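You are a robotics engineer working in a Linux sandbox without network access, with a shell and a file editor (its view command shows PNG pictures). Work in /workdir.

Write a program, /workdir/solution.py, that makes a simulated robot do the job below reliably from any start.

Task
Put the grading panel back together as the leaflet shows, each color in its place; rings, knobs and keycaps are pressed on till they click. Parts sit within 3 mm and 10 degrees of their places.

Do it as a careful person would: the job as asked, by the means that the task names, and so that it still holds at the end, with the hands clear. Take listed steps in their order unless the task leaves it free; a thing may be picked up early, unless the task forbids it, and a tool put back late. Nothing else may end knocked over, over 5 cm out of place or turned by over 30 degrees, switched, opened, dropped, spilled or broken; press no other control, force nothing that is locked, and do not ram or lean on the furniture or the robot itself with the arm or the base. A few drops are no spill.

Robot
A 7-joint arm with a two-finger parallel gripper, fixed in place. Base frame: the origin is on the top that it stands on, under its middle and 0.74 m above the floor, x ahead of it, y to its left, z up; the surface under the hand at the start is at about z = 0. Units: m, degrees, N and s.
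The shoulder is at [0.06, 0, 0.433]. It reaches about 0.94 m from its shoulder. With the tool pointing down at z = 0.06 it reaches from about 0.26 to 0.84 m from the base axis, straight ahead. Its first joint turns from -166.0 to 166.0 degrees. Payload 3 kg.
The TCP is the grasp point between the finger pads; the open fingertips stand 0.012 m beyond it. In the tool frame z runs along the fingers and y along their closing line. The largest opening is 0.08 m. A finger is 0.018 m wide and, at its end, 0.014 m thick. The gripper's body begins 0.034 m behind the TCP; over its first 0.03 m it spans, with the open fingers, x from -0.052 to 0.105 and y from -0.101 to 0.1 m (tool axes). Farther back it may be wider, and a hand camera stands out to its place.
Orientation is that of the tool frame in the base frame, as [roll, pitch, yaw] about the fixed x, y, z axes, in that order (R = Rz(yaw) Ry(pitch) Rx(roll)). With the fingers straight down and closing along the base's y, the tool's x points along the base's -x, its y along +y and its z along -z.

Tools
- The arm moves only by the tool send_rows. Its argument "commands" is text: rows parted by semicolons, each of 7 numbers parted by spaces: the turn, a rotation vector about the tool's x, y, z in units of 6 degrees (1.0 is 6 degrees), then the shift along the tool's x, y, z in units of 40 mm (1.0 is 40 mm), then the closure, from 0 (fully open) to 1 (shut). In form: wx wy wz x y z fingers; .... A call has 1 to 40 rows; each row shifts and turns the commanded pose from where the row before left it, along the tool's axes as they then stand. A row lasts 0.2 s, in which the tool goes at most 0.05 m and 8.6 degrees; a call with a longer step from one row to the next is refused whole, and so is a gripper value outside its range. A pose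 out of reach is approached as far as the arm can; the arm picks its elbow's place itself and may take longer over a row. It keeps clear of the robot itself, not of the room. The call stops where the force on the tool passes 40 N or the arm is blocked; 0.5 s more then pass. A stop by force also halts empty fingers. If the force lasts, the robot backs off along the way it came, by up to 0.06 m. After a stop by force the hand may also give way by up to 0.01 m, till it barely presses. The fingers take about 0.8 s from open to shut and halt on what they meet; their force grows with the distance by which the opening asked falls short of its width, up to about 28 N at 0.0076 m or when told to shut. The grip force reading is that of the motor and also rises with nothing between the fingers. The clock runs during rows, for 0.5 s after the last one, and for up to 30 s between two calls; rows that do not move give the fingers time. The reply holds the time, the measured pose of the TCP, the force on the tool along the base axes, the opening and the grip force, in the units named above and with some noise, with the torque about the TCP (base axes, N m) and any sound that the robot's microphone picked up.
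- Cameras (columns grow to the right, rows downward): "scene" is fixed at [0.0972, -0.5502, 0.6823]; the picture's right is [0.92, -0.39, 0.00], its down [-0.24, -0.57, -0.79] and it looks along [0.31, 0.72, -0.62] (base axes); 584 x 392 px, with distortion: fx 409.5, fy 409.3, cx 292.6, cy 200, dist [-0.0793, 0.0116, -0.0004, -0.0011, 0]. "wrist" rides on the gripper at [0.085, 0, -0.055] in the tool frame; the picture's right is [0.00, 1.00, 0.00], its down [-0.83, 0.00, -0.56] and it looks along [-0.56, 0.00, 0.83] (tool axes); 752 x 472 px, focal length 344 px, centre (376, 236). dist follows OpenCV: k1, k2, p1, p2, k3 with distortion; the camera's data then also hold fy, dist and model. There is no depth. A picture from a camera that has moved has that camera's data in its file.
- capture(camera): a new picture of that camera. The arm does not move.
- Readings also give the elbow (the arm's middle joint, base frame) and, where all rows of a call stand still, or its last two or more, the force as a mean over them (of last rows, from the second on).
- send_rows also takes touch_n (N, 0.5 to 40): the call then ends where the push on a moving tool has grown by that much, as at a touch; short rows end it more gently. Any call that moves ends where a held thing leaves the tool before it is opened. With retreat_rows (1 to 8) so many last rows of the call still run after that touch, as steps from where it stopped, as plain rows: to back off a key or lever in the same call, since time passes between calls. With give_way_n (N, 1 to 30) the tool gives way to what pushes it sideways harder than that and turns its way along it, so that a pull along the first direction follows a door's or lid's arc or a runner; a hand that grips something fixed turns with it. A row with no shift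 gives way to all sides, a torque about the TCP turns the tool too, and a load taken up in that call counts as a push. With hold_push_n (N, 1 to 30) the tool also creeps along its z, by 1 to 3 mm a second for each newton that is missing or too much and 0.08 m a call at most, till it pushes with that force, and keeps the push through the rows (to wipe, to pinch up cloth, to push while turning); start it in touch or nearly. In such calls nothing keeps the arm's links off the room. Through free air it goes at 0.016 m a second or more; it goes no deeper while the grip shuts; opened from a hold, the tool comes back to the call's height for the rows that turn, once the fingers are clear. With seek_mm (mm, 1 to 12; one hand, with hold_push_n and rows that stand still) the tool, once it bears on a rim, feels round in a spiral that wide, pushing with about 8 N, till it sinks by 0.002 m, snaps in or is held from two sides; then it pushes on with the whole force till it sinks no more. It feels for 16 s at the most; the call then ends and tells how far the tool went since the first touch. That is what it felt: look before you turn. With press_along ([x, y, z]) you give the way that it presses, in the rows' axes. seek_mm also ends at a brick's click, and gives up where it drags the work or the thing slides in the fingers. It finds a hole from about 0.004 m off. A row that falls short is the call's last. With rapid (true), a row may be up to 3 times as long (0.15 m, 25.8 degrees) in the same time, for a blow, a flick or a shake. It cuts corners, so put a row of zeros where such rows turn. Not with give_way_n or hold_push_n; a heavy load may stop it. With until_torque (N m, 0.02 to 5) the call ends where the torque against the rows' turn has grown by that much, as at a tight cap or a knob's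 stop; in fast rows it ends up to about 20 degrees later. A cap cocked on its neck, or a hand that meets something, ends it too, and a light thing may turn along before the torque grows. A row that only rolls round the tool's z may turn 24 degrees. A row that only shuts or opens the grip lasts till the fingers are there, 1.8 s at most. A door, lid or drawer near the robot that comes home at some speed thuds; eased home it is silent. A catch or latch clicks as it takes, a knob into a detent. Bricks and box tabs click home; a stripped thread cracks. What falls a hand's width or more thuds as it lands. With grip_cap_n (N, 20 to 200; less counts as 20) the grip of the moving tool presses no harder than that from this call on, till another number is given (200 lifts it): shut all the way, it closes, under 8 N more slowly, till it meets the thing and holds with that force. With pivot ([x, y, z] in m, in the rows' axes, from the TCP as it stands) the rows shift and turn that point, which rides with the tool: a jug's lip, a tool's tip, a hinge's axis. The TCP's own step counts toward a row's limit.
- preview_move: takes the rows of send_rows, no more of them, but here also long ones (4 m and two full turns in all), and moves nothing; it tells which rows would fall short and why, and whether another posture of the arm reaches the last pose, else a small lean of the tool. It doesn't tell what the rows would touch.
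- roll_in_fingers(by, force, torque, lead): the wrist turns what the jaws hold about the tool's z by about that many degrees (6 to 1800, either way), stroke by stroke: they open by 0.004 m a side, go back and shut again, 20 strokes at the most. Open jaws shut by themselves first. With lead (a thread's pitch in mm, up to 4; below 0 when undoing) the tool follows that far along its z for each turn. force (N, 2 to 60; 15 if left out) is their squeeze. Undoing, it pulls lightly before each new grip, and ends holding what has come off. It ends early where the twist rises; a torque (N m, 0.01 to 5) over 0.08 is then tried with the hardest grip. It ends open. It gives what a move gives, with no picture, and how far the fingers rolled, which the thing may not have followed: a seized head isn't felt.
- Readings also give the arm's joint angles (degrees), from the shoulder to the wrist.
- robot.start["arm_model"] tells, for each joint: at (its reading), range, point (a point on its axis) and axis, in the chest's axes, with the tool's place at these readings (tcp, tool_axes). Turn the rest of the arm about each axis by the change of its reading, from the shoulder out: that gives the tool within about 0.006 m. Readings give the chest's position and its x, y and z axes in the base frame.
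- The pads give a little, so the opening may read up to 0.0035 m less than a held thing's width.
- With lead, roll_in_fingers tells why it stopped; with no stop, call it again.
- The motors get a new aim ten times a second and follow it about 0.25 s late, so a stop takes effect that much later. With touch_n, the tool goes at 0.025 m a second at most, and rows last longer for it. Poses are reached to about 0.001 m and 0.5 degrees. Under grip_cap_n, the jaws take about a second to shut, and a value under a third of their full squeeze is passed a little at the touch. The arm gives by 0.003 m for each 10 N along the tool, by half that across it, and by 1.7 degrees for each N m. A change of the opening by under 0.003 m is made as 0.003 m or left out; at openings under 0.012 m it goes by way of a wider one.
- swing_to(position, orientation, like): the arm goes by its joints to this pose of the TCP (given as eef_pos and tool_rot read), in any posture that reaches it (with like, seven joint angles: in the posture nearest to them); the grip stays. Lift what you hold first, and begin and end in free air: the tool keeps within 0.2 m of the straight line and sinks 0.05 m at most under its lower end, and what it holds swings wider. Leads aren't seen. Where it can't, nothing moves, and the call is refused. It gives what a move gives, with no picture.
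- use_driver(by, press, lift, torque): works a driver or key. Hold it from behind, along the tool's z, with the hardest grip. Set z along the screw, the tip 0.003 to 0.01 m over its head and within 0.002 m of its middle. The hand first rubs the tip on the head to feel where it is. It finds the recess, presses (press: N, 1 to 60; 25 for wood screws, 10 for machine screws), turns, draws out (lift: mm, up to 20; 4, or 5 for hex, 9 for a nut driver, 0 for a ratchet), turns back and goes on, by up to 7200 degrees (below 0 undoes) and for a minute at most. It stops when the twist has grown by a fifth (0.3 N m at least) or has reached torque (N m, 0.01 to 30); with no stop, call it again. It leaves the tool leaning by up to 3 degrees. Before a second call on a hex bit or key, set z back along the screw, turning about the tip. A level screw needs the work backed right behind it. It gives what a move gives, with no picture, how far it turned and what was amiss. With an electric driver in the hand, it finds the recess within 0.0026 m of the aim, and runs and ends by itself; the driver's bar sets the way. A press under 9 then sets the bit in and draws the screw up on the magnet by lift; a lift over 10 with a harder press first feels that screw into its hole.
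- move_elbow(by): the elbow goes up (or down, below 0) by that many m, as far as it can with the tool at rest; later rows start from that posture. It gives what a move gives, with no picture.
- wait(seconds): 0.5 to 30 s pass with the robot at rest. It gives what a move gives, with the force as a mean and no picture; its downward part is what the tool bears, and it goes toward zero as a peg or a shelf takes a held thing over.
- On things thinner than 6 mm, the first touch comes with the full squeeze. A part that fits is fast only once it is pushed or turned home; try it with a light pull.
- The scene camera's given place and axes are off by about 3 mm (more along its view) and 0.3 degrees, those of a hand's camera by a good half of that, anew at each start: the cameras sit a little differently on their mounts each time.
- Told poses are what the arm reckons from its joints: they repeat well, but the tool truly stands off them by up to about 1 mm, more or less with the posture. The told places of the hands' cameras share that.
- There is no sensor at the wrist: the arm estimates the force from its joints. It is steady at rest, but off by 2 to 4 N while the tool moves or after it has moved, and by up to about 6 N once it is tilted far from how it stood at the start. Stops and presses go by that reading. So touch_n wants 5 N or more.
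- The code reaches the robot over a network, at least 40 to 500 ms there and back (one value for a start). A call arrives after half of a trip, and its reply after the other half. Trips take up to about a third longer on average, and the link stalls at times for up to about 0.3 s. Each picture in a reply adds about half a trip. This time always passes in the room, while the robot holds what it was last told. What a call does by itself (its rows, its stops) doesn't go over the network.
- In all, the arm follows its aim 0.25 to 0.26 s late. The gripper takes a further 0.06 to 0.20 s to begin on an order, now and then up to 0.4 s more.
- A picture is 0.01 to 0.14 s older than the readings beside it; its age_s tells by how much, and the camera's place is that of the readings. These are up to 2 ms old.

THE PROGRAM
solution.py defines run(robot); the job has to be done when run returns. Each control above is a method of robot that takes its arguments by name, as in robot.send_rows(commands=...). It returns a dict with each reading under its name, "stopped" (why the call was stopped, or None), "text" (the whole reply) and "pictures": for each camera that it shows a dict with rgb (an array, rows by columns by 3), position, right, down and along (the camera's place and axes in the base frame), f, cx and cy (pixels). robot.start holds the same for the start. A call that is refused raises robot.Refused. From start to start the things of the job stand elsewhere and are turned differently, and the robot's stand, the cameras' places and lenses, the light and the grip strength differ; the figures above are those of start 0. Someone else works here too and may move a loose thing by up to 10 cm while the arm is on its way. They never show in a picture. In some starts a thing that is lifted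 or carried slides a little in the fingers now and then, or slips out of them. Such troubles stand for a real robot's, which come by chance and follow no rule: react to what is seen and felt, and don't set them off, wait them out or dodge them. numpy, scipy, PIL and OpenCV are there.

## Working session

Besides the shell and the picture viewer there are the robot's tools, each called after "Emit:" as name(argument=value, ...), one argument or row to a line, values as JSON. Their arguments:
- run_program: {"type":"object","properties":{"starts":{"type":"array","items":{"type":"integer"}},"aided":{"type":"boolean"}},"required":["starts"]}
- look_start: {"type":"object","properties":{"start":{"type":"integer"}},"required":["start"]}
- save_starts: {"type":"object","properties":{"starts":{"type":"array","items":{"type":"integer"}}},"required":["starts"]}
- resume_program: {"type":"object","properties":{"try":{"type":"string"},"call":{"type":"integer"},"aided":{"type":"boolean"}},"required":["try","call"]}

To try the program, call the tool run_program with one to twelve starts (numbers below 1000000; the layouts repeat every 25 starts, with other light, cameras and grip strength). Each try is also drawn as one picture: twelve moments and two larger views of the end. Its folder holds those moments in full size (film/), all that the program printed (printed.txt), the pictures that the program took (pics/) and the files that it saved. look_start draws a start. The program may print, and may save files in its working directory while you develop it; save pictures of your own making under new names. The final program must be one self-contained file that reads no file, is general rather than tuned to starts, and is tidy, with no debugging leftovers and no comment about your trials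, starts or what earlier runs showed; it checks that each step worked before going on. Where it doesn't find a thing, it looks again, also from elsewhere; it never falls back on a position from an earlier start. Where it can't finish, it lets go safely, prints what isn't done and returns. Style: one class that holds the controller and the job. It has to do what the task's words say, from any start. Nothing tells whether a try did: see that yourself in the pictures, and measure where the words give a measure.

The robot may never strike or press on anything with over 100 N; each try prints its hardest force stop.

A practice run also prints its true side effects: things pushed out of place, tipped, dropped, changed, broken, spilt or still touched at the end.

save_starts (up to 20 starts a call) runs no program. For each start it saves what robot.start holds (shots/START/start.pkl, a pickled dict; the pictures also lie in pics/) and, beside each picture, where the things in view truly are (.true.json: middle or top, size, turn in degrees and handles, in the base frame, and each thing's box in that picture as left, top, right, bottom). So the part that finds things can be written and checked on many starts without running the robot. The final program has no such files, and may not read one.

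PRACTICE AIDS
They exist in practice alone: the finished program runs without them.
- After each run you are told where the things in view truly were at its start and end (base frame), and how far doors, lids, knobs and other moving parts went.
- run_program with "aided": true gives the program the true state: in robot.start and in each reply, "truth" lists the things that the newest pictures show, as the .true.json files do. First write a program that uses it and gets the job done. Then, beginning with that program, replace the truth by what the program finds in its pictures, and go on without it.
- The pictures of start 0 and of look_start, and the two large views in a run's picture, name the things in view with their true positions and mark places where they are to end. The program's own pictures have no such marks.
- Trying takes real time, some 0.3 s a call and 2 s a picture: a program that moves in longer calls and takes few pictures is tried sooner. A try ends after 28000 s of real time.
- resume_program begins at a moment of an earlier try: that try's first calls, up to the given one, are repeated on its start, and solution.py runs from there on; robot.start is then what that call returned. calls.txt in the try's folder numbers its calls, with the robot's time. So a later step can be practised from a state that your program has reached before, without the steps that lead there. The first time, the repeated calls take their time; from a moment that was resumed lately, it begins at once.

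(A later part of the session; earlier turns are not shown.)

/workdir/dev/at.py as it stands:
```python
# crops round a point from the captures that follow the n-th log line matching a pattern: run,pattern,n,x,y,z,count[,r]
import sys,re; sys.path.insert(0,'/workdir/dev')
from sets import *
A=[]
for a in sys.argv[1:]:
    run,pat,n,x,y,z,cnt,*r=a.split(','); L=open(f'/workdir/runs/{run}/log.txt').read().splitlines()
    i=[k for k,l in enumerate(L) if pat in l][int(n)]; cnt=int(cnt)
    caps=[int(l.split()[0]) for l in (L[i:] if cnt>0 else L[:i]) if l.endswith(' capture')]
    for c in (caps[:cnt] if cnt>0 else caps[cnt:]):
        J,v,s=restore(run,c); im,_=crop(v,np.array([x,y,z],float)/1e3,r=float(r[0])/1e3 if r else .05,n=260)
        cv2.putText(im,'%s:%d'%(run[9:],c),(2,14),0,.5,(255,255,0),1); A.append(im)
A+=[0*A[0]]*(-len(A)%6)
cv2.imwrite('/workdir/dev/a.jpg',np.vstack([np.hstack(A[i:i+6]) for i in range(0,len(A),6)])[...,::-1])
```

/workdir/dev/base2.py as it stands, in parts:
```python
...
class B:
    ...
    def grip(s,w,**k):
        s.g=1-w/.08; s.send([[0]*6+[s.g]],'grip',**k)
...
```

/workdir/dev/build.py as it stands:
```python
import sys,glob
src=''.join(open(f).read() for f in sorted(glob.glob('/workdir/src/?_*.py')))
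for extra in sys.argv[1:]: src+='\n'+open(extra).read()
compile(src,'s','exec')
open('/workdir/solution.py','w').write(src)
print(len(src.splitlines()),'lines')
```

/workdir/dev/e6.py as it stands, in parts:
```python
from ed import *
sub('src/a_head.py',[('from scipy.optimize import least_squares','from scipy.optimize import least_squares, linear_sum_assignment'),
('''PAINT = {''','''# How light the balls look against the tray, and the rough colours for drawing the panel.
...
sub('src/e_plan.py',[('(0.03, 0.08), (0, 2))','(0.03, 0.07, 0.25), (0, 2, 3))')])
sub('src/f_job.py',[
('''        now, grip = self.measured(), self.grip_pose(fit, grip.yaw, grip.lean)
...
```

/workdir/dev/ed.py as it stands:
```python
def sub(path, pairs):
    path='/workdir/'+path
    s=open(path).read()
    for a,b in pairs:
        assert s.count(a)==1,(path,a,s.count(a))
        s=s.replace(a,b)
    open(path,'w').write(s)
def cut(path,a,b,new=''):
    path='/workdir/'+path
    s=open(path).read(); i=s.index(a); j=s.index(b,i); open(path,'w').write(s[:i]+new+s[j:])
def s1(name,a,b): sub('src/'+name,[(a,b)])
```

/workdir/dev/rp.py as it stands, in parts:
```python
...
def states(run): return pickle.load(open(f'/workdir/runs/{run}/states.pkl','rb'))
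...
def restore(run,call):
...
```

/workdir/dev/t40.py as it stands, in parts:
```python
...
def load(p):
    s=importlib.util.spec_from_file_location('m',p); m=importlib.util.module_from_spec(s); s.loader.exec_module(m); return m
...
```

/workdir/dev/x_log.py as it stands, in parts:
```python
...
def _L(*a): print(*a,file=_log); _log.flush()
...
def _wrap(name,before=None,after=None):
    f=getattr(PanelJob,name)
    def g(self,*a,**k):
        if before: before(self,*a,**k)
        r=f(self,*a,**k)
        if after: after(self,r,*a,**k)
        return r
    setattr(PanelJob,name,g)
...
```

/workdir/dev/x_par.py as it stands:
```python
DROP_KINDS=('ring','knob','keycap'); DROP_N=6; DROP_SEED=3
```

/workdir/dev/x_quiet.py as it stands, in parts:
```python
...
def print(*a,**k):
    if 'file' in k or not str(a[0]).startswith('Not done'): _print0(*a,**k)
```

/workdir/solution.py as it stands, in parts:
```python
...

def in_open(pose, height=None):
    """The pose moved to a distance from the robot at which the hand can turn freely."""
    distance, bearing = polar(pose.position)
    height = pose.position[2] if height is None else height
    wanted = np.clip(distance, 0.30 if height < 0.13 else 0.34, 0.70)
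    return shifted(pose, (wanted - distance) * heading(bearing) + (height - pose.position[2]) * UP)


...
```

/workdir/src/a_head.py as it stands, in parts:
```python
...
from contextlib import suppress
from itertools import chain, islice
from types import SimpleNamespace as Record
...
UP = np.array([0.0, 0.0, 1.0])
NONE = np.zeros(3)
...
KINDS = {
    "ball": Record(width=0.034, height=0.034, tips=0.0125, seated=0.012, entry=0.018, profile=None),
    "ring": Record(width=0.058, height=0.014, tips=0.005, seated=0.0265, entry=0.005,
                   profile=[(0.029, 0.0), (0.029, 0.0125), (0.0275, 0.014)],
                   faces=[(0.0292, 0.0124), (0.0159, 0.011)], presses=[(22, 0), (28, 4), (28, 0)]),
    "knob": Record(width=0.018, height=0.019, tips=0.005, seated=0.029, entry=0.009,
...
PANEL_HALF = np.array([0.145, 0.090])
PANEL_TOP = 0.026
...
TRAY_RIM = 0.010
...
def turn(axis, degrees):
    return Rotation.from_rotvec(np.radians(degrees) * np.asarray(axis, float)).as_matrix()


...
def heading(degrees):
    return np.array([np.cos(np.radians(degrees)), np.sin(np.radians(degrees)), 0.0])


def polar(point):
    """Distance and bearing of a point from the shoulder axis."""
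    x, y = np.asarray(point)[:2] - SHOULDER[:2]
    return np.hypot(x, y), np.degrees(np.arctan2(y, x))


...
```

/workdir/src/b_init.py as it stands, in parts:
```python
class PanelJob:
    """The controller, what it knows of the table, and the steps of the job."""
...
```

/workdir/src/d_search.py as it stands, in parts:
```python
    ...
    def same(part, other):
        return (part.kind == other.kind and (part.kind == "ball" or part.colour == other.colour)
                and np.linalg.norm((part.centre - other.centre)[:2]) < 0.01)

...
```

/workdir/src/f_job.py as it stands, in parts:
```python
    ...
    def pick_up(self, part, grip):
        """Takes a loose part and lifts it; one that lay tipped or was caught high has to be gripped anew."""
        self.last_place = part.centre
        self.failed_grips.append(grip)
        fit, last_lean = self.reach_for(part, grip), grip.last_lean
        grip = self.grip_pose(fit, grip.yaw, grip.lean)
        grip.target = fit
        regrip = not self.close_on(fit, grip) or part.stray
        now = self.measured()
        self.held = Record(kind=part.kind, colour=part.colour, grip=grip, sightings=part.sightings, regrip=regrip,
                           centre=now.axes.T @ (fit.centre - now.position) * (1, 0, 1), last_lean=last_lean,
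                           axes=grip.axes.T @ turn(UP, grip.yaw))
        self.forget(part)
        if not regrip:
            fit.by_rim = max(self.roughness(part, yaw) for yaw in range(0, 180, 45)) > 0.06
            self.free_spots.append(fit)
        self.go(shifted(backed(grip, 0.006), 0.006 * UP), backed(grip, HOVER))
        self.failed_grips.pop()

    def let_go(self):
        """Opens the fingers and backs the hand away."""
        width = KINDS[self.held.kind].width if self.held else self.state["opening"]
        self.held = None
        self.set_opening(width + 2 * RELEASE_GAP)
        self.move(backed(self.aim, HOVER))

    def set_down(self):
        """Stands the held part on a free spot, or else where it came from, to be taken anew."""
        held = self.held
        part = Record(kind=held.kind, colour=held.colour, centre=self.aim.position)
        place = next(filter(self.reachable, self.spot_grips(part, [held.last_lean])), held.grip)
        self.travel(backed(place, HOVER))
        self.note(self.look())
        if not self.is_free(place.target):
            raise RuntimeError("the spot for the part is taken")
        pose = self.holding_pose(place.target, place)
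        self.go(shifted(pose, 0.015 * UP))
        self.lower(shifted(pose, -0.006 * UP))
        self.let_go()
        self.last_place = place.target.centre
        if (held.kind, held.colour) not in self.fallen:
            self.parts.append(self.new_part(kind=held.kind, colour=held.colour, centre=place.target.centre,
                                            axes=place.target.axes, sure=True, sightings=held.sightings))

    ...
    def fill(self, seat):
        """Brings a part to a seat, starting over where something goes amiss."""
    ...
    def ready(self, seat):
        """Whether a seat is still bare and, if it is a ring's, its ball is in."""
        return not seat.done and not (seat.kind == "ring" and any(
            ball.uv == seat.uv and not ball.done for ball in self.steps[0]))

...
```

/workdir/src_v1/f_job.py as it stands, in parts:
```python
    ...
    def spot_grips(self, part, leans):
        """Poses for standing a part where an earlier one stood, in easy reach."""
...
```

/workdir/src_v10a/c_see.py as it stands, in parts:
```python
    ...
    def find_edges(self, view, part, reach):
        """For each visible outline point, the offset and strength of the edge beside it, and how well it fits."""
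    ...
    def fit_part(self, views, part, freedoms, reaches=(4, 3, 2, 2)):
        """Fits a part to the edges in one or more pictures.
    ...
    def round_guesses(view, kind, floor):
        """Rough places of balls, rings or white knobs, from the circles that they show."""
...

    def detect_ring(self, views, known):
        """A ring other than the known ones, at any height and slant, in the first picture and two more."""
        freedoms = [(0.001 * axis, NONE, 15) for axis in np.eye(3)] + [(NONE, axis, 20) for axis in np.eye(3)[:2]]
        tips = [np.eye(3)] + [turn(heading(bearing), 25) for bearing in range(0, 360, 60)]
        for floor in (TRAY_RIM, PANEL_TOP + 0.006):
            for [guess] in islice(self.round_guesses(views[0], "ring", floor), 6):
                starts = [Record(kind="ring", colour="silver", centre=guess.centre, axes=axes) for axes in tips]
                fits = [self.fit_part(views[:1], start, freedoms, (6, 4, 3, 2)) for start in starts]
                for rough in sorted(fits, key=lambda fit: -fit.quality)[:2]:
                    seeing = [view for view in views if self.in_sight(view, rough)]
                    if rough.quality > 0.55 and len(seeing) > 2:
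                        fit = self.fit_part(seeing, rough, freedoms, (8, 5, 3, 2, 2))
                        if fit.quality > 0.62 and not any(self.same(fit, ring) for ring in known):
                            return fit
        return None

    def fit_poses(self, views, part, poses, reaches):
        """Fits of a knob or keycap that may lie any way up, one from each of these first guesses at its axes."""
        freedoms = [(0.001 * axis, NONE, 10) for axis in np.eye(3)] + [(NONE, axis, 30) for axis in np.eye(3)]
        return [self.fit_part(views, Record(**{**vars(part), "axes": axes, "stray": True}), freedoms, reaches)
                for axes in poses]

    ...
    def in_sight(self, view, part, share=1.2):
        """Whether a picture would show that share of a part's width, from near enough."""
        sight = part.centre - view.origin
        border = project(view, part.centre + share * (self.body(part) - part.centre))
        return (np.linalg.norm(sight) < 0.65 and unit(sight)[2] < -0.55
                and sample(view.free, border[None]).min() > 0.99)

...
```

```bash
cd /workdir; grep -n -A26 "stray pick tilt 91 twist 217" runs/058_start513/log.txt | cut -c1-210; python3 dev/at.py "058_start513,stray pick tilt 91 twist 217,0,398,-258,34,2,50" "058_start513,DROP silver,0,480,-326,26,4,70" "058_start510,DROP yellow,1,418,-296,50,6,50"
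```

```text
1054:!! stray pick tilt 91 twist 217 lean 0 -> 0 cost 4.4 gap 10.6
1055--- pick knob white [398.4, -258.3, 34.1] pose [398.4, -258.3, 41.6] yaw 180 twist 217 lean 0 rough 0 cost 4.4
1056-734 send_rows 22 {} t 1204.3 [398.7, -258.2, 101.6] [-179.7, 0.0, 179.8] F [0.3, 0.1, 0.9] op 0.0389 0.1 J [-43, 26, 2, 147, -13, 6, -26]  
1057-735 capture
1058-736 send_rows 7 {'touch_n': 10} t 1208.6 [398.8, -258.6, 41.5] [-179.7, 0.0, 179.9] F [2.0, -0.1, 1.6] op 0.0389 0.0 J [-39, 37, 0, 142, -14, 0, -25]  
1059-737 capture
1060-738 send_rows 1 {} t 1210.4 [398.8, -258.6, 41.4] [-179.7, 0.0, 179.9] F [1.9, -0.1, 1.4] op 0.0246 33.9 J [-39, 37, 0, 142, -14, 0, -25]  
1061-739 send_rows 4 {} t 1212.0 [398.2, -258.2, 100.6] [-179.7, -0.1, 179.8] F [0.7, 0.3, 0.0] op 0.0246 33.6 J [-43, 26, 2, 147, -13, 6, -26]  
1062-   held [0.82, 0.0, 7.42] hover [397.9, -258.3, 34.3] q 0.87 close [398.0, -258.5, 34.0] q 0.88 regrip True L []
1063--- set_down
1064-740 preview 9 ok
1065-741 send_rows 14 {} t 1216.2 [174.2, -394.1, 79.3] [-180.0, 0.3, 105.1] F [1.7, 0.3, 1.0] op 0.0246 33.4 J [-70, 29, 0, 148, 10, 1, -7]  
1066-742 capture
1067-   TRUTH new white knob [0.174, -0.394, 0.074] 121.0 94
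1068-   inhand white knob [2.0, -1.0, 2.0] tilt 94
1069-   note 34 sure 9 missing [('silver', 'ring'), ('white', 'knob'), ('white', 'knob')]
1070-743 send_rows 3 {} t 1218.7 [174.4, -394.6, 34.6] [-180.0, 0.2, 105.1] F [1.8, -0.3, 1.4] op 0.0246 34.1 J [-72, 38, 1, 144, 10, -3, -7]  
1071-744 send_rows 15 {'touch_n': 6} t 1222.3 [175.0, -395.7, 17.9] [-180.0, 0.2, 105.1] F [1.9, 0.2, 1.0] op 0.0246 34.1 J [-72, 41, 1, 142, 10, -4, -7] stopped in row 14: the force on the tool changed by as m
1072-745 send_rows 1 {} t 1223.8 [174.6, -395.2, 17.9] [-180.0, 0.2, 105.1] F [1.5, -0.5, 1.4] op 0.0249 21.2 J [-73, 41, 1, 142, 10, -4, -7]  
1073-746 send_rows 3 {} t 1225.2 [174.8, -394.8, 77.7] [-180.0, 0.2, 105.1] F [1.6, 0.9, -0.8] op 0.0249 21.1 J [-70, 29, 0, 148, 10, 1, -7]  
1074-747 send_rows 7 {} t 1227.4 [175.6, -402.0, 330.1] [-180.0, 0.2, 105.1] F [1.5, -0.6, -0.1] op 0.0249 21.1 J [-61, -13, -12, 150, -4, 43, 4]  
1075-748 swing_to 1 {'position': [0.16, -0.34, 0.33], 'orientation': [-180.0, -12.96, 106.13], 'like': [-73.87, 0.0, 0.0, 140.0, 0.0, 60.0, 0.0]} t 1228.8 [157.3, -336.3, 330.3] [-179.9, -13.0, 106.3] F [0.3, -
1076-749 send_rows 1 {} t 1230.2 [157.3, -336.4, 330.1] [-179.9, -13.0, 106.3] F [0.4, -0.3, -0.6] op 0.0246 33.9 J [-71, -18, -2, 152, -1, 59, 0]  
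1077-750 preview 6 ok
1078-751 send_rows 17 {} t 1234.7 [191.6, -384.9, 189.3] [179.8, -12.2, 26.3] F [1.1, -0.4, 0.3] op 0.0246 33.3 J [-72, 7, 0, 152, 30, 24, 54]  
1079-752 capture
1080-   TRUTH new white knob [0.193, -0.384, 0.185] -160.0 82
```

View /workdir/dev/a.jpg

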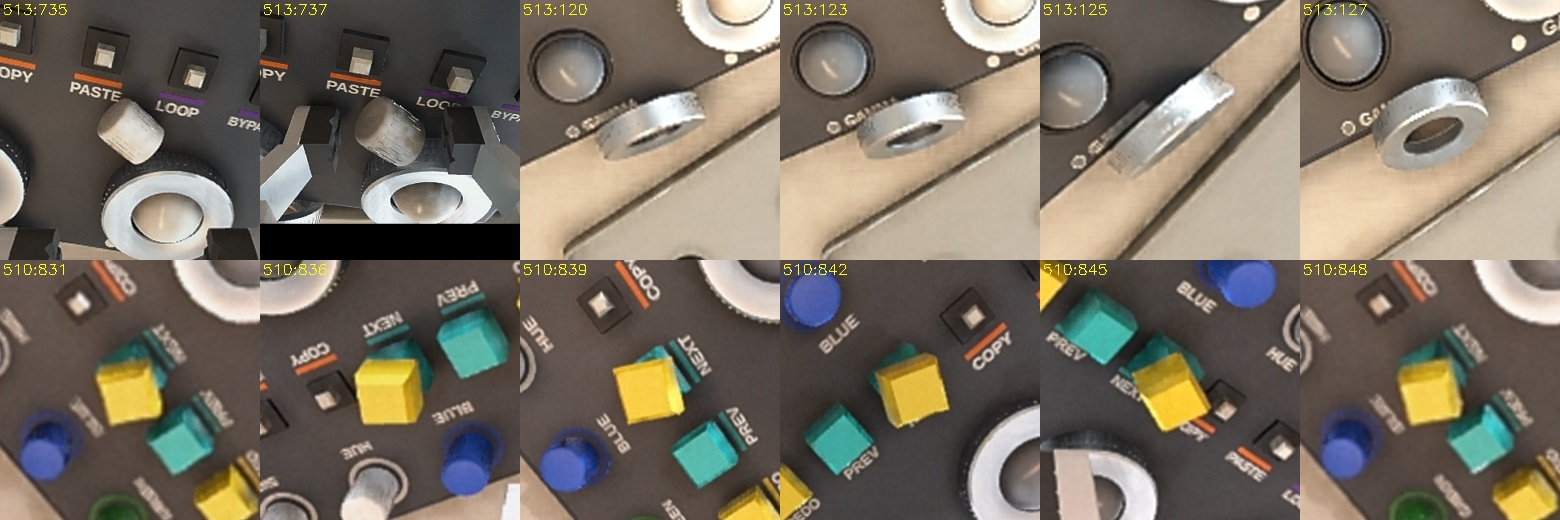

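```bash
cd /workdir/dev; python3 - <<'E'
from ed import s1 as sub
sub('f_job.py','''        width = KINDS[self.held.kind].width if self.held else self.state["opening"]
''','''        width = max(KINDS[self.held.kind].width if self.held else 0.0, self.state["opening"])
''')
sub('f_job.py','''        """Stands the held part on a free spot, or else where it came from, to be taken anew."""
        held = self.held
        part = Record(kind=held.kind, colour=held.colour, centre=self.aim.position)
        place = next(filter(self.reachable, self.spot_grips(part, [held.last_lean])), held.grip)
''','''        """Stands the held part on a free spot, or else where it came from, to be taken anew.

        One that is still on its side is laid across the arm's bearing, where the hand can lean both ways.
        """
        held = self.held
        part = Record(kind=held.kind, colour=held.colour, centre=self.aim.position)
        places = sorted(self.spot_grips(part, [held.last_lean]), key=lambda place: place.cost + 3 * abs(
            heading(polar(place.position)[1]) @ place.axes @ held.stem))
        place = next(filter(self.reachable, places), held.grip)
''')
sub('f_job.py','''                           axes=grip.axes.T @ turn(UP, grip.yaw))''','''                           axes=grip.axes.T @ turn(UP, grip.yaw), stem=grip.axes.T @ fit.axes[:, 2])''')
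E
cd ..; python3 dev/build.py; grep -n "TRUTH new trackball ring" runs/058_start513/log.txt | head -5; awk '/DROP silver/{c++} c==1' runs/058_start513/log.txt | grep -E "capture|PRINT" | head -50 | cut -c1-40| tr '\n' ' '; cat dev/sets.py | head -40; sed -n '/def fit_part/,/return part$/p' src/c_see.py
```

```text
1586 lines
180:   TRUTH new trackball ring [0.48, -0.326, 0.026] 4.0 48
PRINT silver ring: the part slipped out  120 capture 123 capture 125 capture 127 capture 129 capture 131 capture 133 capture 136 capture 138 capture 140 capture 142 capture 144 capture 148 capture 150 capture 152 capture 154 capture 156 capture 158 capture 160 capture 162 capture 164 capture 168 capture 170 capture 175 capture 185 capture 187 capture 189 capture 191 capture 193 capture 195 capture 197 capture 199 capture 201 capture 203 capture 205 capture 208 capture 210 capture 212 capture 214 capture 216 capture 218 capture 220 capture 222 capture 224 capture 228 capture 230 capture 232 capture 234 capture 236 capture import sys; sys.path.insert(0,'/workdir/dev')
from rp import *
import __main__
def allsets(pat='056_*'):
    out=[]
    for d in sorted(glob.glob('/workdir/runs/'+pat)):
        if os.path.exists(d+'/sets.pkl'):
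            for S in pickle.load(open(d+'/sets.pkl','rb')):
                S['run']=os.path.basename(d); out.append(S)
    return out
def crop(view,c,r=.03,n=150,im=None):
    q=project(view,c); k=r*view.focal/np.linalg.norm(c-view.origin)
    M=np.array([[n/2/k,0,n/2-q[0]*n/2/k],[0,n/2/k,n/2-q[1]*n/2/k]])
    return cv2.warpAffine(view.rgb if im is None else im,M,(n,n),flags=cv2.INTER_CUBIC),M
if __name__=='__main__':
    A=[]
    sets=[S for S in allsets() if S['truth']]
    print(len(allsets()),len(sets))
    for i,S in enumerate(sets):
        t=S['truth']; print(i,S['run'][9:],t['name'],t['centre'],t['yaw'],t['tilt'],len(S['near']),'dist %.0f'%(1e3*np.linalg.norm(S['last'][:2]-t['centre'][:2])))
        if t['tilt']<5 and not (t['centre'][2]>.02): continue
        row=[]
        for c in S['high'][:1]+S['near']:
            J,v,s=restore(S['run'],c); im,_=crop(v,np.array(t['centre']),n=130); row.append(im)
        row+=[0*row[0]]*(5-len(row)); cv2.putText(row[0],'%d t%d'%(i,t['tilt']),(2,14),0,.5,(255,255,0),1); A.append(np.hstack(row))
    A+=[0*A[0]]*(-len(A)%3)
    cv2.imwrite('/workdir/dev/a.jpg',np.vstack([np.hstack(A[i:i+3]) for i in range(0,len(A),3)])[...,::-1])
    def fit_part(self, views, part, freedoms, reaches=(4, 3, 2, 2)):
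        """Fits a part to the edges in one or more pictures.

        A freedom is (shift, turn, spread): what one unit of it does to the part, and by how
        many units it may be off. A last freedom lets blur swell the outline. The result's
        quality is the share of the outline with an edge.
        """
        part = Record(kind=part.kind, colour=part.colour, centre=part.centre, axes=part.axes, stray=is_stray(part))
        shifts, turns, spreads = (np.array(column, float) for column in zip(*freedoms, (NONE, NONE, SWELL)))
        total = np.zeros(len(spreads))
        for reach in reaches:
            columns = []
            for view in views:
                edges = self.find_edges(view, part, reach)
                motions = shifts[:, None] + np.cross(np.radians(turns)[:, None], edges.points - part.centre)
                moves = project(view, edges.points + motions) - project(view, edges.points)
                columns.append(((moves * edges.normals).sum(2).T, edges.offsets - total[-1], edges.strength))
            slopes, offsets, strength = map(np.concatenate, zip(*columns))
            slopes[:, -1] = 1
            step = np.zeros(len(spreads))
            for tolerance in (reach, reach / 2, reach / 3):
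                weights = strength / (strength + 0.04) / (1 + ((offsets - slopes @ step) / tolerance) ** 2) ** 2
                step = np.linalg.solve((slopes.T * weights) @ slopes + np.diag(spreads ** -2.0),
                                       (slopes.T * weights) @ offsets - total / spreads ** 2)
            total += step
            part.centre = part.centre + step @ shifts
            part.axes = turn(step @ turns, 1.0) @ part.axes
        outlines = [self.find_edges(view, part, 3) for view in views]
        part.shown = np.mean([edges.shown.mean() for edges in outlines])
        part.quality = np.mean([edges.support.mean() for edges in outlines]) / max(part.shown, 0.6)
        return part
```

```bash
cd /workdir/dev; cat > s5.py <<'E'
from sets import *
run='058_start513'; c0=np.array([.480,-.326,.026])
def leaning(J):
    for side,(half,length) in zip(J.panel[3]+np.arange(0,360,90),2*[PANEL_HALF,PANEL_HALF[::-1]]):
        for along in np.arange(-length,length,0.006):
            for tilt in (45,62):
                axes=turn(heading(side+90),tilt)
                foot=J.panel[:3]+(half+PANEL_TOP/np.tan(np.radians(tilt)))*heading(side)+along*heading(side+90)
                yield Record(kind='ring',colour='silver',axes=axes,centre=foot+axes@(0.007*UP-0.029*heading(side)))
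freedoms=[(0.001*a,NONE,15) for a in np.eye(3)]+[(NONE,a,20) for a in np.eye(3)[:2]]
V=[]
for c in [123,125,127,129,131,133,136,138,140]:
    J,v,s=restore(run,c); t0=time.time(); V=[v]+V[:7]
    G=[g for g in leaning(J) if J.in_sight(v,g)]
    if not G: print(c,'none'); continue
    sc=[]
    for g in G:
        e=J.find_edges(v,g,4); sc.append((e.support.mean(),np.mean(np.minimum(e.strength/.05,1)*np.exp(-.5*(e.offsets/2)**2))))
    sc=np.array(sc); d=np.array([np.linalg.norm(g.centre-c0) for g in G])*1e3
    print(c,len(G),'%.1fs'%(time.time()-t0),'min d %.0f'%d.min(),[d[np.argsort(-sc[:,k])[:6]].astype(int).tolist() for k in (0,1)])
    for i in np.argsort(-sc[:,0])[:4]:
        f=J.fit_part([v],G[i],freedoms,(6,4,3,2)); see=[w for w in V if J.in_sight(w,f)]
        f2=J.fit_part(see,f,freedoms,(8,5,3,2,2)) if see else f
        print('    q %.2f d %.0f | n %d q %.2f d %.1f tilt %.0f'%(f.quality,1e3*np.linalg.norm(f.centre-c0),len(see),f2.quality,1e3*np.linalg.norm(f2.centre-c0),np.degrees(np.arccos(f2.axes[2,2]))))
E
python3 s5.py
```

```text
123 303 0.2s min d 2 [[52, 58, 94, 70, 76, 82], [2, 4, 8, 13, 10, 52]]
    q 0.56 d 52 | n 1 q 0.55 d 52.6 tilt 62
    q 0.56 d 60 | n 1 q 0.27 d 54.9 tilt 65
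    q 0.28 d 93 | n 1 q 0.46 d 91.1 tilt 60
    q 0.51 d 72 | n 1 q 0.15 d 69.9 tilt 54
125 261 0.2s min d 2 [[26, 64, 2, 8, 118, 14], [5, 112, 118, 9, 124, 2]]
    q 0.53 d 25 | n 2 q 0.41 d 26.0 tilt 61
    q 0.52 d 61 | n 2 q 0.46 d 58.6 tilt 62
    q 0.67 d 2 | n 2 q 0.68 d 5.7 tilt 48
    q 0.54 d 12 | n 2 q 0.50 d 12.7 tilt 50
127 144 0.1s min d 2 [[6, 5, 2, 10, 91, 40], [2, 5, 6, 4, 11, 10]]
    q 0.58 d 5 | n 3 q 0.56 d 4.9 tilt 58
    q 0.58 d 6 | n 3 q 0.56 d 4.9 tilt 58
    q 0.90 d 1 | n 3 q 0.71 d 2.3 tilt 48
    q 0.38 d 14 | n 3 q 0.37 d 11.8 tilt 54
129 165 0.1s min d 2 [[2, 11, 6, 5, 17, 13], [2, 6, 11, 17, 5, 4]]
    q 0.80 d 1 | n 4 q 0.70 d 0.9 tilt 47
    q 0.48 d 11 | n 4 q 0.45 d 6.7 tilt 58
    q 0.38 d 9 | n 4 q 0.46 d 6.7 tilt 59
    q 0.47 d 10 | n 4 q 0.45 d 11.7 tilt 61
131 148 0.1s min d 192 [[208, 218, 211, 234, 230, 192], [199, 195, 208, 198, 192, 211]]
    q 0.43 d 205 | n 4 q 0.30 d 199.5 tilt 55
    q 0.44 d 218 | n 4 q 0.29 d 210.8 tilt 56
    q 0.41 d 209 | n 4 q 0.29 d 202.9 tilt 55
    q 0.39 d 231 | n 3 q 0.35 d 226.9 tilt 57
133 164 0.1s min d 2 [[5, 11, 6, 9, 17, 20], [5, 6, 9, 124, 11, 20]]
    q 0.84 d 3 | n 5 q 0.50 d 3.5 tilt 58
    q 0.58 d 9 | n 5 q 0.52 d 4.0 tilt 59
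    q 0.84 d 4 | n 5 q 0.50 d 3.5 tilt 58
    q 0.63 d 10 | n 5 q 0.49 d 5.9 tilt 60
136 218 0.2s min d 2 [[2, 4, 6, 5, 8, 22], [2, 4, 6, 11, 17, 8]]
    q 0.78 d 3 | n 6 q 0.68 d 1.2 tilt 46
    q 0.78 d 2 | n 6 q 0.68 d 1.2 tilt 46
    q 0.53 d 9 | n 6 q 0.47 d 8.6 tilt 60
    q 0.17 d 8 | n 6 q 0.44 d 8.0 tilt 60
138 138 0.1s min d 94 [[124, 118, 106, 201, 112, 202], [124, 118, 112, 106, 222, 199]]
    q 0.44 d 122 | n 7 q 0.29 d 122.4 tilt 65
    q 0.43 d 121 | n 7 q 0.26 d 117.6 tilt 60
    q 0.49 d 107 | n 6 q 0.23 d 104.9 tilt 57
    q 0.36 d 199 | n 5 q 0.42 d 193.7 tilt 85
140 48 0.1s min d 76 [[82, 76, 88, 94, 137, 100], [76, 82, 88, 94, 100, 106]]
    q 0.43 d 80 | n 6 q 0.32 d 84.8 tilt 62
    q 0.54 d 82 | n 6 q 0.33 d 81.8 tilt 63
    q 0.52 d 91 | n 6 q 0.29 d 95.0 tilt 58
    q 0.53 d 97 | n 6 q 0.29 d 96.3 tilt 58
```

```bash
cd /workdir/dev; python3 - <<'E'
from ed import *
cut('src/c_see.py','    def detect_ring(','    def fit_poses(','''    def leaning_rings(self):
        """Yields the poses in which a ring may lean on the panel's edge."""
        for side, (half, length) in zip(self.panel[3] + np.arange(0, 360, 90), 2 * [PANEL_HALF, PANEL_HALF[::-1]]):
            out, along = heading(side), heading(side + 90)
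            for place, tilt in product(np.arange(-length, length, 0.006), (45, 62)):
                foot = self.panel[:3] + (half + PANEL_TOP / np.tan(np.radians(tilt))) * out + place * along
                axes = turn(along, tilt)
                yield Record(kind="ring", colour="silver", axes=axes,
                             centre=foot + axes @ (KINDS["ring"].height * UP - KINDS["ring"].width * out) / 2)

    def ring_guesses(self, view):
        """Yields groups of first guesses at a ring that has fallen."""
        tips = [np.eye(3)] + [turn(heading(bearing), 25) for bearing in range(0, 360, 60)]
        for floor in (TRAY_RIM, PANEL_TOP + 0.006):
            for [guess] in islice(self.round_guesses(view, "ring", floor), 6):
                yield [Record(kind="ring", colour="silver", centre=guess.centre, axes=axes) for axes in tips]
        leaning = [ring for ring in self.leaning_rings() if self.in_sight(view, ring)]
        yield sorted(leaning, key=lambda ring: -self.find_edges(view, ring, 4).support.mean())[:6]

    def detect_ring(self, views, known):
        """A ring other than the known ones, at any height and slant, in the first picture and two more."""
        freedoms = [(0.001 * axis, NONE, 15) for axis in np.eye(3)] + [(NONE, axis, 20) for axis in np.eye(3)[:2]]
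        for starts in self.ring_guesses(views[0]):
            fits = [self.fit_part(views[:1], start, freedoms, (6, 4, 3, 2)) for start in starts]
            for rough in sorted(fits, key=lambda fit: -fit.quality)[:2]:
                seeing = [view for view in views if self.in_sight(view, rough)]
                if rough.quality > 0.55 and len(seeing) > 2:
                    fit = self.fit_part(seeing, rough, freedoms, (8, 5, 3, 2, 2))
                    if fit.quality > 0.62 and not any(self.same(fit, ring) for ring in known):
                        return fit
        return None

''')
s1('a_head.py','from itertools import chain, islice','from itertools import chain, islice, product')
E
cat > x_resume.py <<'E'
# practice only: takes up the knowledge of an earlier try at a capture, then fills some seats
def _assemble(J):
    S=_pickle.load(open('/workdir/runs/%s/states.pkl'%RES_RUN,'rb'))
    s=[x for x in S if x['call']==RES_CALL][0]
    J.panel=s['panel']; J.mount_error=s['err']
    for seat,d in zip(J.seats,s['done']): seat.done=d
    J.parts=[Record(**dict(p,sightings=[])) for p in s['parts'] if p['sure']]
    seen=[]
    for x in S:
        if x['call']<=RES_CALL:
            for p in x['parts']:
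                if p['sure'] and not any(np.linalg.norm(p['centre']-q.centre)<.02 for q in seen+J.parts): seen.append(Record(kind=p['kind'],centre=p['centre'],by_rim=False))
    J.free_spots=seen; J.last_place=np.array(RES_LAST); J.closure=1-J.state['opening']/.08; J.fallen=set(RES_FALLEN)
    _L('!! resumed',len(J.parts),len(seen))
    for seat in 2*[x for x in J.seats if (x.kind,x.colour) in RES_SEATS]:
        if J.ready(seat): J.fill(seat)
    J.last_place=J.panel[:3]
PanelJob.assemble=_assemble
_wrap('pick_up',lambda J,p,g:p.stray and _L('!! stray pick tilt %.0f twist %.0f lean %d -> %d cost %.1f gap %.1f'%(np.degrees(np.arccos(p.axes[2,2])),g.twist,g.lean,g.last_lean,g.cost,g.gap*1e3)))
E
cd ..; grep -n -B3 -A8 "DROP silver" runs/058_start513/log.txt | cut -c1-150; sed -n 112,124p runs/058_start513/calls.txt | cut -c1-100
echo "RES_RUN='058_start513'; RES_CALL=120; RES_LAST=(.49,-.33,.09); RES_FALLEN=[]; RES_SEATS=[('ring','silver')]" > dev/x_par.py;  python3 dev/build.py dev/x_log.py dev/x_quiet.py dev/x_par.py dev/x_resume.py; cat dev/x_quiet.py
```

```text
167-112 send_rows 4 {} t 184.2 [691.7, -302.0, 81.3] [-180.0, 0.2, 135.1] F [2.1, 0.0, -0.7] op 0.0557 34.3 J [-16, 57, -10, 84, 14, 39, 11]  
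168-   held [0.93, -0.0, 9.45] hover [692.1, -302.3, 11.0] q 0.86 close [691.9, -302.2, 11.4] q 0.82 regrip False L [1.05, 1.55, 1.1, 1.08, 1.1, 1.32]
169-113 preview 10 ok
170:!! DROP silver ring at row 8 of 13
171-114 send_rows 11 {} t 188.1 [422.0, -331.4, 63.3] [-179.9, 0.1, 134.8] F [1.1, 0.4, 0.7] op 0.0696 0.1 J [-32, 37, -6, 132, 20, 10, -12]  
172-115 send_rows 1 {} t 189.7 [422.1, -331.0, 63.2] [-179.9, 0.1, 134.9] F [1.0, 0.2, 0.5] op 0.0 26.5 J [-32, 37, -6, 132, 20, 10, -12]  
173-PRINT silver ring: the part slipped out of the fingers
174-!! recover RuntimeError: the part slipped out of the fingers
175-116 send_rows 1 {} t 191.4 [422.1, -331.0, 63.1] [-179.9, 0.1, 134.9] F [1.4, 0.4, 0.4] op 0.0061 0.1 J [-32, 37, -6, 132, 20, 10, -12]  
176-117 send_rows 3 {} t 192.7 [422.7, -330.3, 123.4] [-179.9, 0.1, 134.9] F [0.8, -0.5, 0.3] op 0.0061 0.1 J [-28, 27, -10, 136, 17, 16, -9]  
177-118 send_rows 6 {} t 194.7 [422.5, -330.9, 330.3] [-179.9, 0.1, 134.8] F [-0.2, -0.4, -0.1] op 0.0061 0.1 J [-21, -1, -21, 136, -1, 44, 3]  
178-119 swing_to 1 {'position': [0.33, -0.25, 0.33], 'orientation': [-180.0, -6.08, 137.57], 'like': [-42.43, 0.0, 0.0, 140.0, 0.0, 60.0, 0.0]} t 196.
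112 184.2 s send_rows
113 185.1 s preview_move
114 188.1 s send_rows
115 189.7 s send_rows
116 191.4 s send_rows
117 192.7 s send_rows
118 194.7 s send_rows
119 196.4 s swing_to
120 196.7 s capture
121 198.5 s swing_to
122 199.7 s send_rows
123 199.9 s capture
124 202.8 s swing_to
1706 lines
_print0=print
def print(*a,**k):
    if 'file' in k or not str(a[0]).startswith('Not done'): _print0(*a,**k)
```

Emit:
resume_program(
  try="058_start513",
  call=120,
  aided=true,
)

```text
start 513: the program ran to its end; ended at 298 s after 59 calls; force stops 0; side effects: none; picture: runs/059_start513/film.png
truly, at the start (base frame, m): grading panel middle [0.378, -0.321, 0.019], turned 76.0 degrees; black trackball middle [0.593, -0.298, 0.022], turned -3.0 degrees; grey trackball middle [0.589, -0.383, 0.022], turned -3.0 degrees; white trackball middle [0.597, -0.213, 0.022], turned -3.0 degrees; trackball ring middle [0.719, -0.015, 0.007], turned 75.0 degrees; trackball ring middle [0.693, -0.303, 0.011], turned -3.0 degrees; trackball ring middle [0.689, -0.388, 0.011], turned -3.0 degrees; red knob middle [0.175, -0.295, 0.014], turned 0.0 degrees; green knob middle [0.035, -0.295, 0.014], turned 0.0 degrees; blue knob middle [0.105, -0.345, 0.014], turned 0.0 degrees; white knob middle [0.105, -0.195, 0.014], turned 0.0 degrees; white knob middle [0.105, -0.245, 0.014], turned 0.0 degrees; white knob middle [0.175, -0.395, 0.014], turned 0.0 degrees; yellow keycap middle [0.035, -0.195, 0.012], turned 171.0 degrees; yellow keycap middle [0.175, -0.345, 0.012], turned 180.0 degrees; teal keycap middle [0.175, -0.245, 0.012], turned -171.0 degrees
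truly, at the end (base frame, m): grading panel middle [0.378, -0.321, 0.019], turned 76.0 degrees; black trackball middle [0.401, -0.422, 0.029], turned -18.0 degrees; grey trackball middle [0.423, -0.332, 0.029], turned -18.0 degrees; white trackball middle [0.445, -0.242, 0.029], turned -18.0 degrees; trackball ring middle [0.445, -0.243, 0.033], turned 60.0 degrees; trackball ring middle [0.401, -0.422, 0.033], turned 73.0 degrees; trackball ring middle [0.423, -0.332, 0.033], turned -18.0 degrees; red knob middle [0.175, -0.295, 0.014], turned 0.0 degrees; green knob middle [0.035, -0.295, 0.014], turned 0.0 degrees; blue knob middle [0.105, -0.345, 0.014], turned 0.0 degrees; white knob middle [0.105, -0.195, 0.014], turned 0.0 degrees; white knob middle [0.105, -0.245, 0.014], turned 0.0 degrees; white knob middle [0.175, -0.395, 0.014], turned 0.0 degrees; yellow keycap middle [0.035, -0.195, 0.012], turned 171.0 degrees; yellow keycap middle [0.175, -0.345, 0.012], turned 180.0 degrees; teal keycap middle [0.175, -0.245, 0.012], turned -171.0 degrees
calls 59 pics 13 real 83 s
```

```bash
cd /workdir; grep -E "^!!|PRINT|^--|done" runs/059_start513/log.txt | cut -c1-170; grep -n "DROP green\|stray pick tilt 88 twist 186" runs/058_start516/log.txt | head; awk '/stray pick tilt 88 twist 134/{c++} c==1' runs/058_start516/log.txt | head -40 | grep -E "capture|swing|set_down" | cut -c1-60
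```

```text
!! resumed 15 5
!! stray pick tilt 47 twist 200 lean 20 -> 0 cost 3.7 gap 7.1
-- pick ring silver [480.2, -325.0, 25.9] pose [481.2, -325.3, 38.2] yaw 165 twist 200 lean 20 rough 0 cost 3.7
-- set_down
-- pick ring silver [692.6, -302.0, 11.0] pose [692.6, -302.0, 21.0] yaw 135 twist 161 lean 0 rough 0 cost 0.1
-- put pose [401.1, -421.0, 42.8] yaw 135 twist 186 lean 0
   done True
-- pick ring silver [688.6, -387.2, 11.0] pose [688.6, -387.2, 21.0] yaw 150 twist 182 lean 0 rough 32 cost 0.3
-- put pose [421.9, -331.6, 42.9] yaw 135 twist 177 lean 0
   done True
PRINT calls 59 pics 13 real 83 s
289:!! DROP green knob at row 10 of 17
425:!! stray pick tilt 88 twist 186 lean 0 -> 0 cost 0.3 gap 7.2
269 capture
271 capture
-- set_down
276 capture
282 swing_to 1 {'position': [0.41, -0.03, 0.33], 'orientatio
286 capture
289 capture
292 capture
295 capture
298 capture
```

```bash
cd /workdir; echo "RES_RUN='058_start516'; RES_CALL=286; RES_LAST=(.398,-.034,.01); RES_FALLEN=[('knob','green')]; RES_SEATS=[('knob','green')]" > dev/x_par.py;  python3 dev/build.py dev/x_log.py dev/x_quiet.py dev/x_par.py dev/x_resume.py
```

```text
1706 lines
```

Emit:
resume_program(
  try="058_start516",
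  call=286,
  aided=true,
)

```text
start 516: the program ran to its end; ended at 753 s after 123 calls; force stops 0; side effects: none; picture: runs/060_start516/film.png
truly, at the start (base frame, m): grading panel middle [0.468, 0.16, 0.019], turned -35.0 degrees; black trackball middle [0.681, 0.283, 0.022], turned 42.0 degrees; grey trackball middle [0.738, 0.22, 0.022], turned 42.0 degrees; white trackball middle [0.624, 0.346, 0.022], turned 42.0 degrees; trackball ring middle [0.698, 0.413, 0.011], turned 42.0 degrees; trackball ring middle [0.755, 0.35, 0.011], turned 42.0 degrees; trackball ring middle [0.812, 0.287, 0.011], turned 42.0 degrees; red knob middle [0.395, -0.034, 0.014], turned 43.0 degrees; green knob middle [0.292, -0.129, 0.014], turned 43.0 degrees; blue knob middle [0.377, -0.118, 0.014], turned 43.0 degrees; white knob middle [0.275, -0.008, 0.014], turned 43.0 degrees; white knob middle [0.309, -0.045, 0.014], turned 43.0 degrees; white knob middle [0.463, -0.107, 0.014], turned 43.0 degrees; yellow keycap middle [0.429, -0.071, 0.012], turned -137.0 degrees; teal keycap middle [0.361, 0.003, 0.012], turned -128.0 degrees; teal keycap middle [0.411, -0.155, 0.012], turned -146.0 degrees
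truly, at the end (base frame, m): grading panel middle [0.468, 0.16, 0.019], turned -35.0 degrees; black trackball middle [0.366, 0.175, 0.029], turned 42.0 degrees; grey trackball middle [0.441, 0.122, 0.029], turned 41.0 degrees; white trackball middle [0.517, 0.069, 0.029], turned 27.0 degrees; trackball ring middle [0.366, 0.174, 0.033], turned 75.0 degrees; trackball ring middle [0.441, 0.122, 0.033], turned -118.0 degrees; trackball ring middle [0.517, 0.069, 0.033], turned -116.0 degrees; red knob middle [0.412, 0.281, 0.038], turned 88.0 degrees; green knob middle [0.45, 0.255, 0.038], turned -13.0 degrees; blue knob middle [0.377, -0.118, 0.014], turned 43.0 degrees; white knob middle [0.276, -0.008, 0.014], turned 43.0 degrees; white knob middle [0.309, -0.045, 0.014], turned 43.0 degrees; white knob middle [0.463, -0.107, 0.014], turned 43.0 degrees; yellow keycap middle [0.429, -0.071, 0.012], turned -137.0 degrees; teal keycap middle [0.361, 0.003, 0.012], turned -128.0 degrees; teal keycap middle [0.411, -0.155, 0.012], turned -146.0 degrees
calls 123 pics 31 real 144 s
```

```bash
cd /workdir; grep -E "^!!|PRINT|^--|done" runs/060_start516/log.txt | cut -c1-170
```

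```text
!! resumed 11 9
!! stray pick tilt 89 twist 186 lean 0 -> 0 cost 0.4 gap 7.2
-- pick knob green [398.3, -33.6, 13.2] pose [398.3, -33.6, 20.7] yaw 180 twist 186 lean 0 rough 0 cost 0.4
-- set_down
!! stray pick tilt 88 twist 84 lean -20 -> 44 cost 3.2 gap 7.1
-- pick knob green [395.1, -32.9, 13.1] pose [395.1, -31.9, 23.0] yaw 90 twist 84 lean -20 rough 0 cost 3.2
-- set_down
-- pick knob green [397.1, -28.1, 13.9] pose [397.1, -28.1, 21.4] yaw 180 twist 185 lean 0 rough 0 cost 0.0
-- put pose [451.0, 255.9, 46.4] yaw 195 twist 162 lean 0
   done True
PRINT calls 123 pics 31 real 144 s
```

```bash
cd /workdir; python3 dev/build.py; awk 'length>120' solution.py; rm -rf src_v10; cp -r src src_v10; cp solution.py dev/solution_v10.py; python3 - <<'E'
import ast,re
src=open('solution.py').read(); T=ast.parse(src)
names=[n.name for n in ast.walk(T) if isinstance(n,(ast.FunctionDef,ast.ClassDef))]+[t.id for n in T.body if isinstance(n,ast.Assign) for t in n.targets]+[a.asname or a.name for n in T.body if isinstance(n,(ast.Import,ast.ImportFrom)) for a in n.names]
print('used once:',[n for n in names if len(re.findall(r'\b'+n+r'\b',src))<2])
print('classes',[n.name for n in ast.walk(T) if isinstance(n,ast.ClassDef)], 'open(' in src.replace('in_open(',''))
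E
ls runs | sed 's/.*start//' | sort -n | uniq | awk '$1>=900' | tr '\n' ' '
```

```text
1602 lines
used once: ['__init__']
classes ['PanelJob'] False
900 902 904 906 908 910 912 914 916 918 920 922 
```

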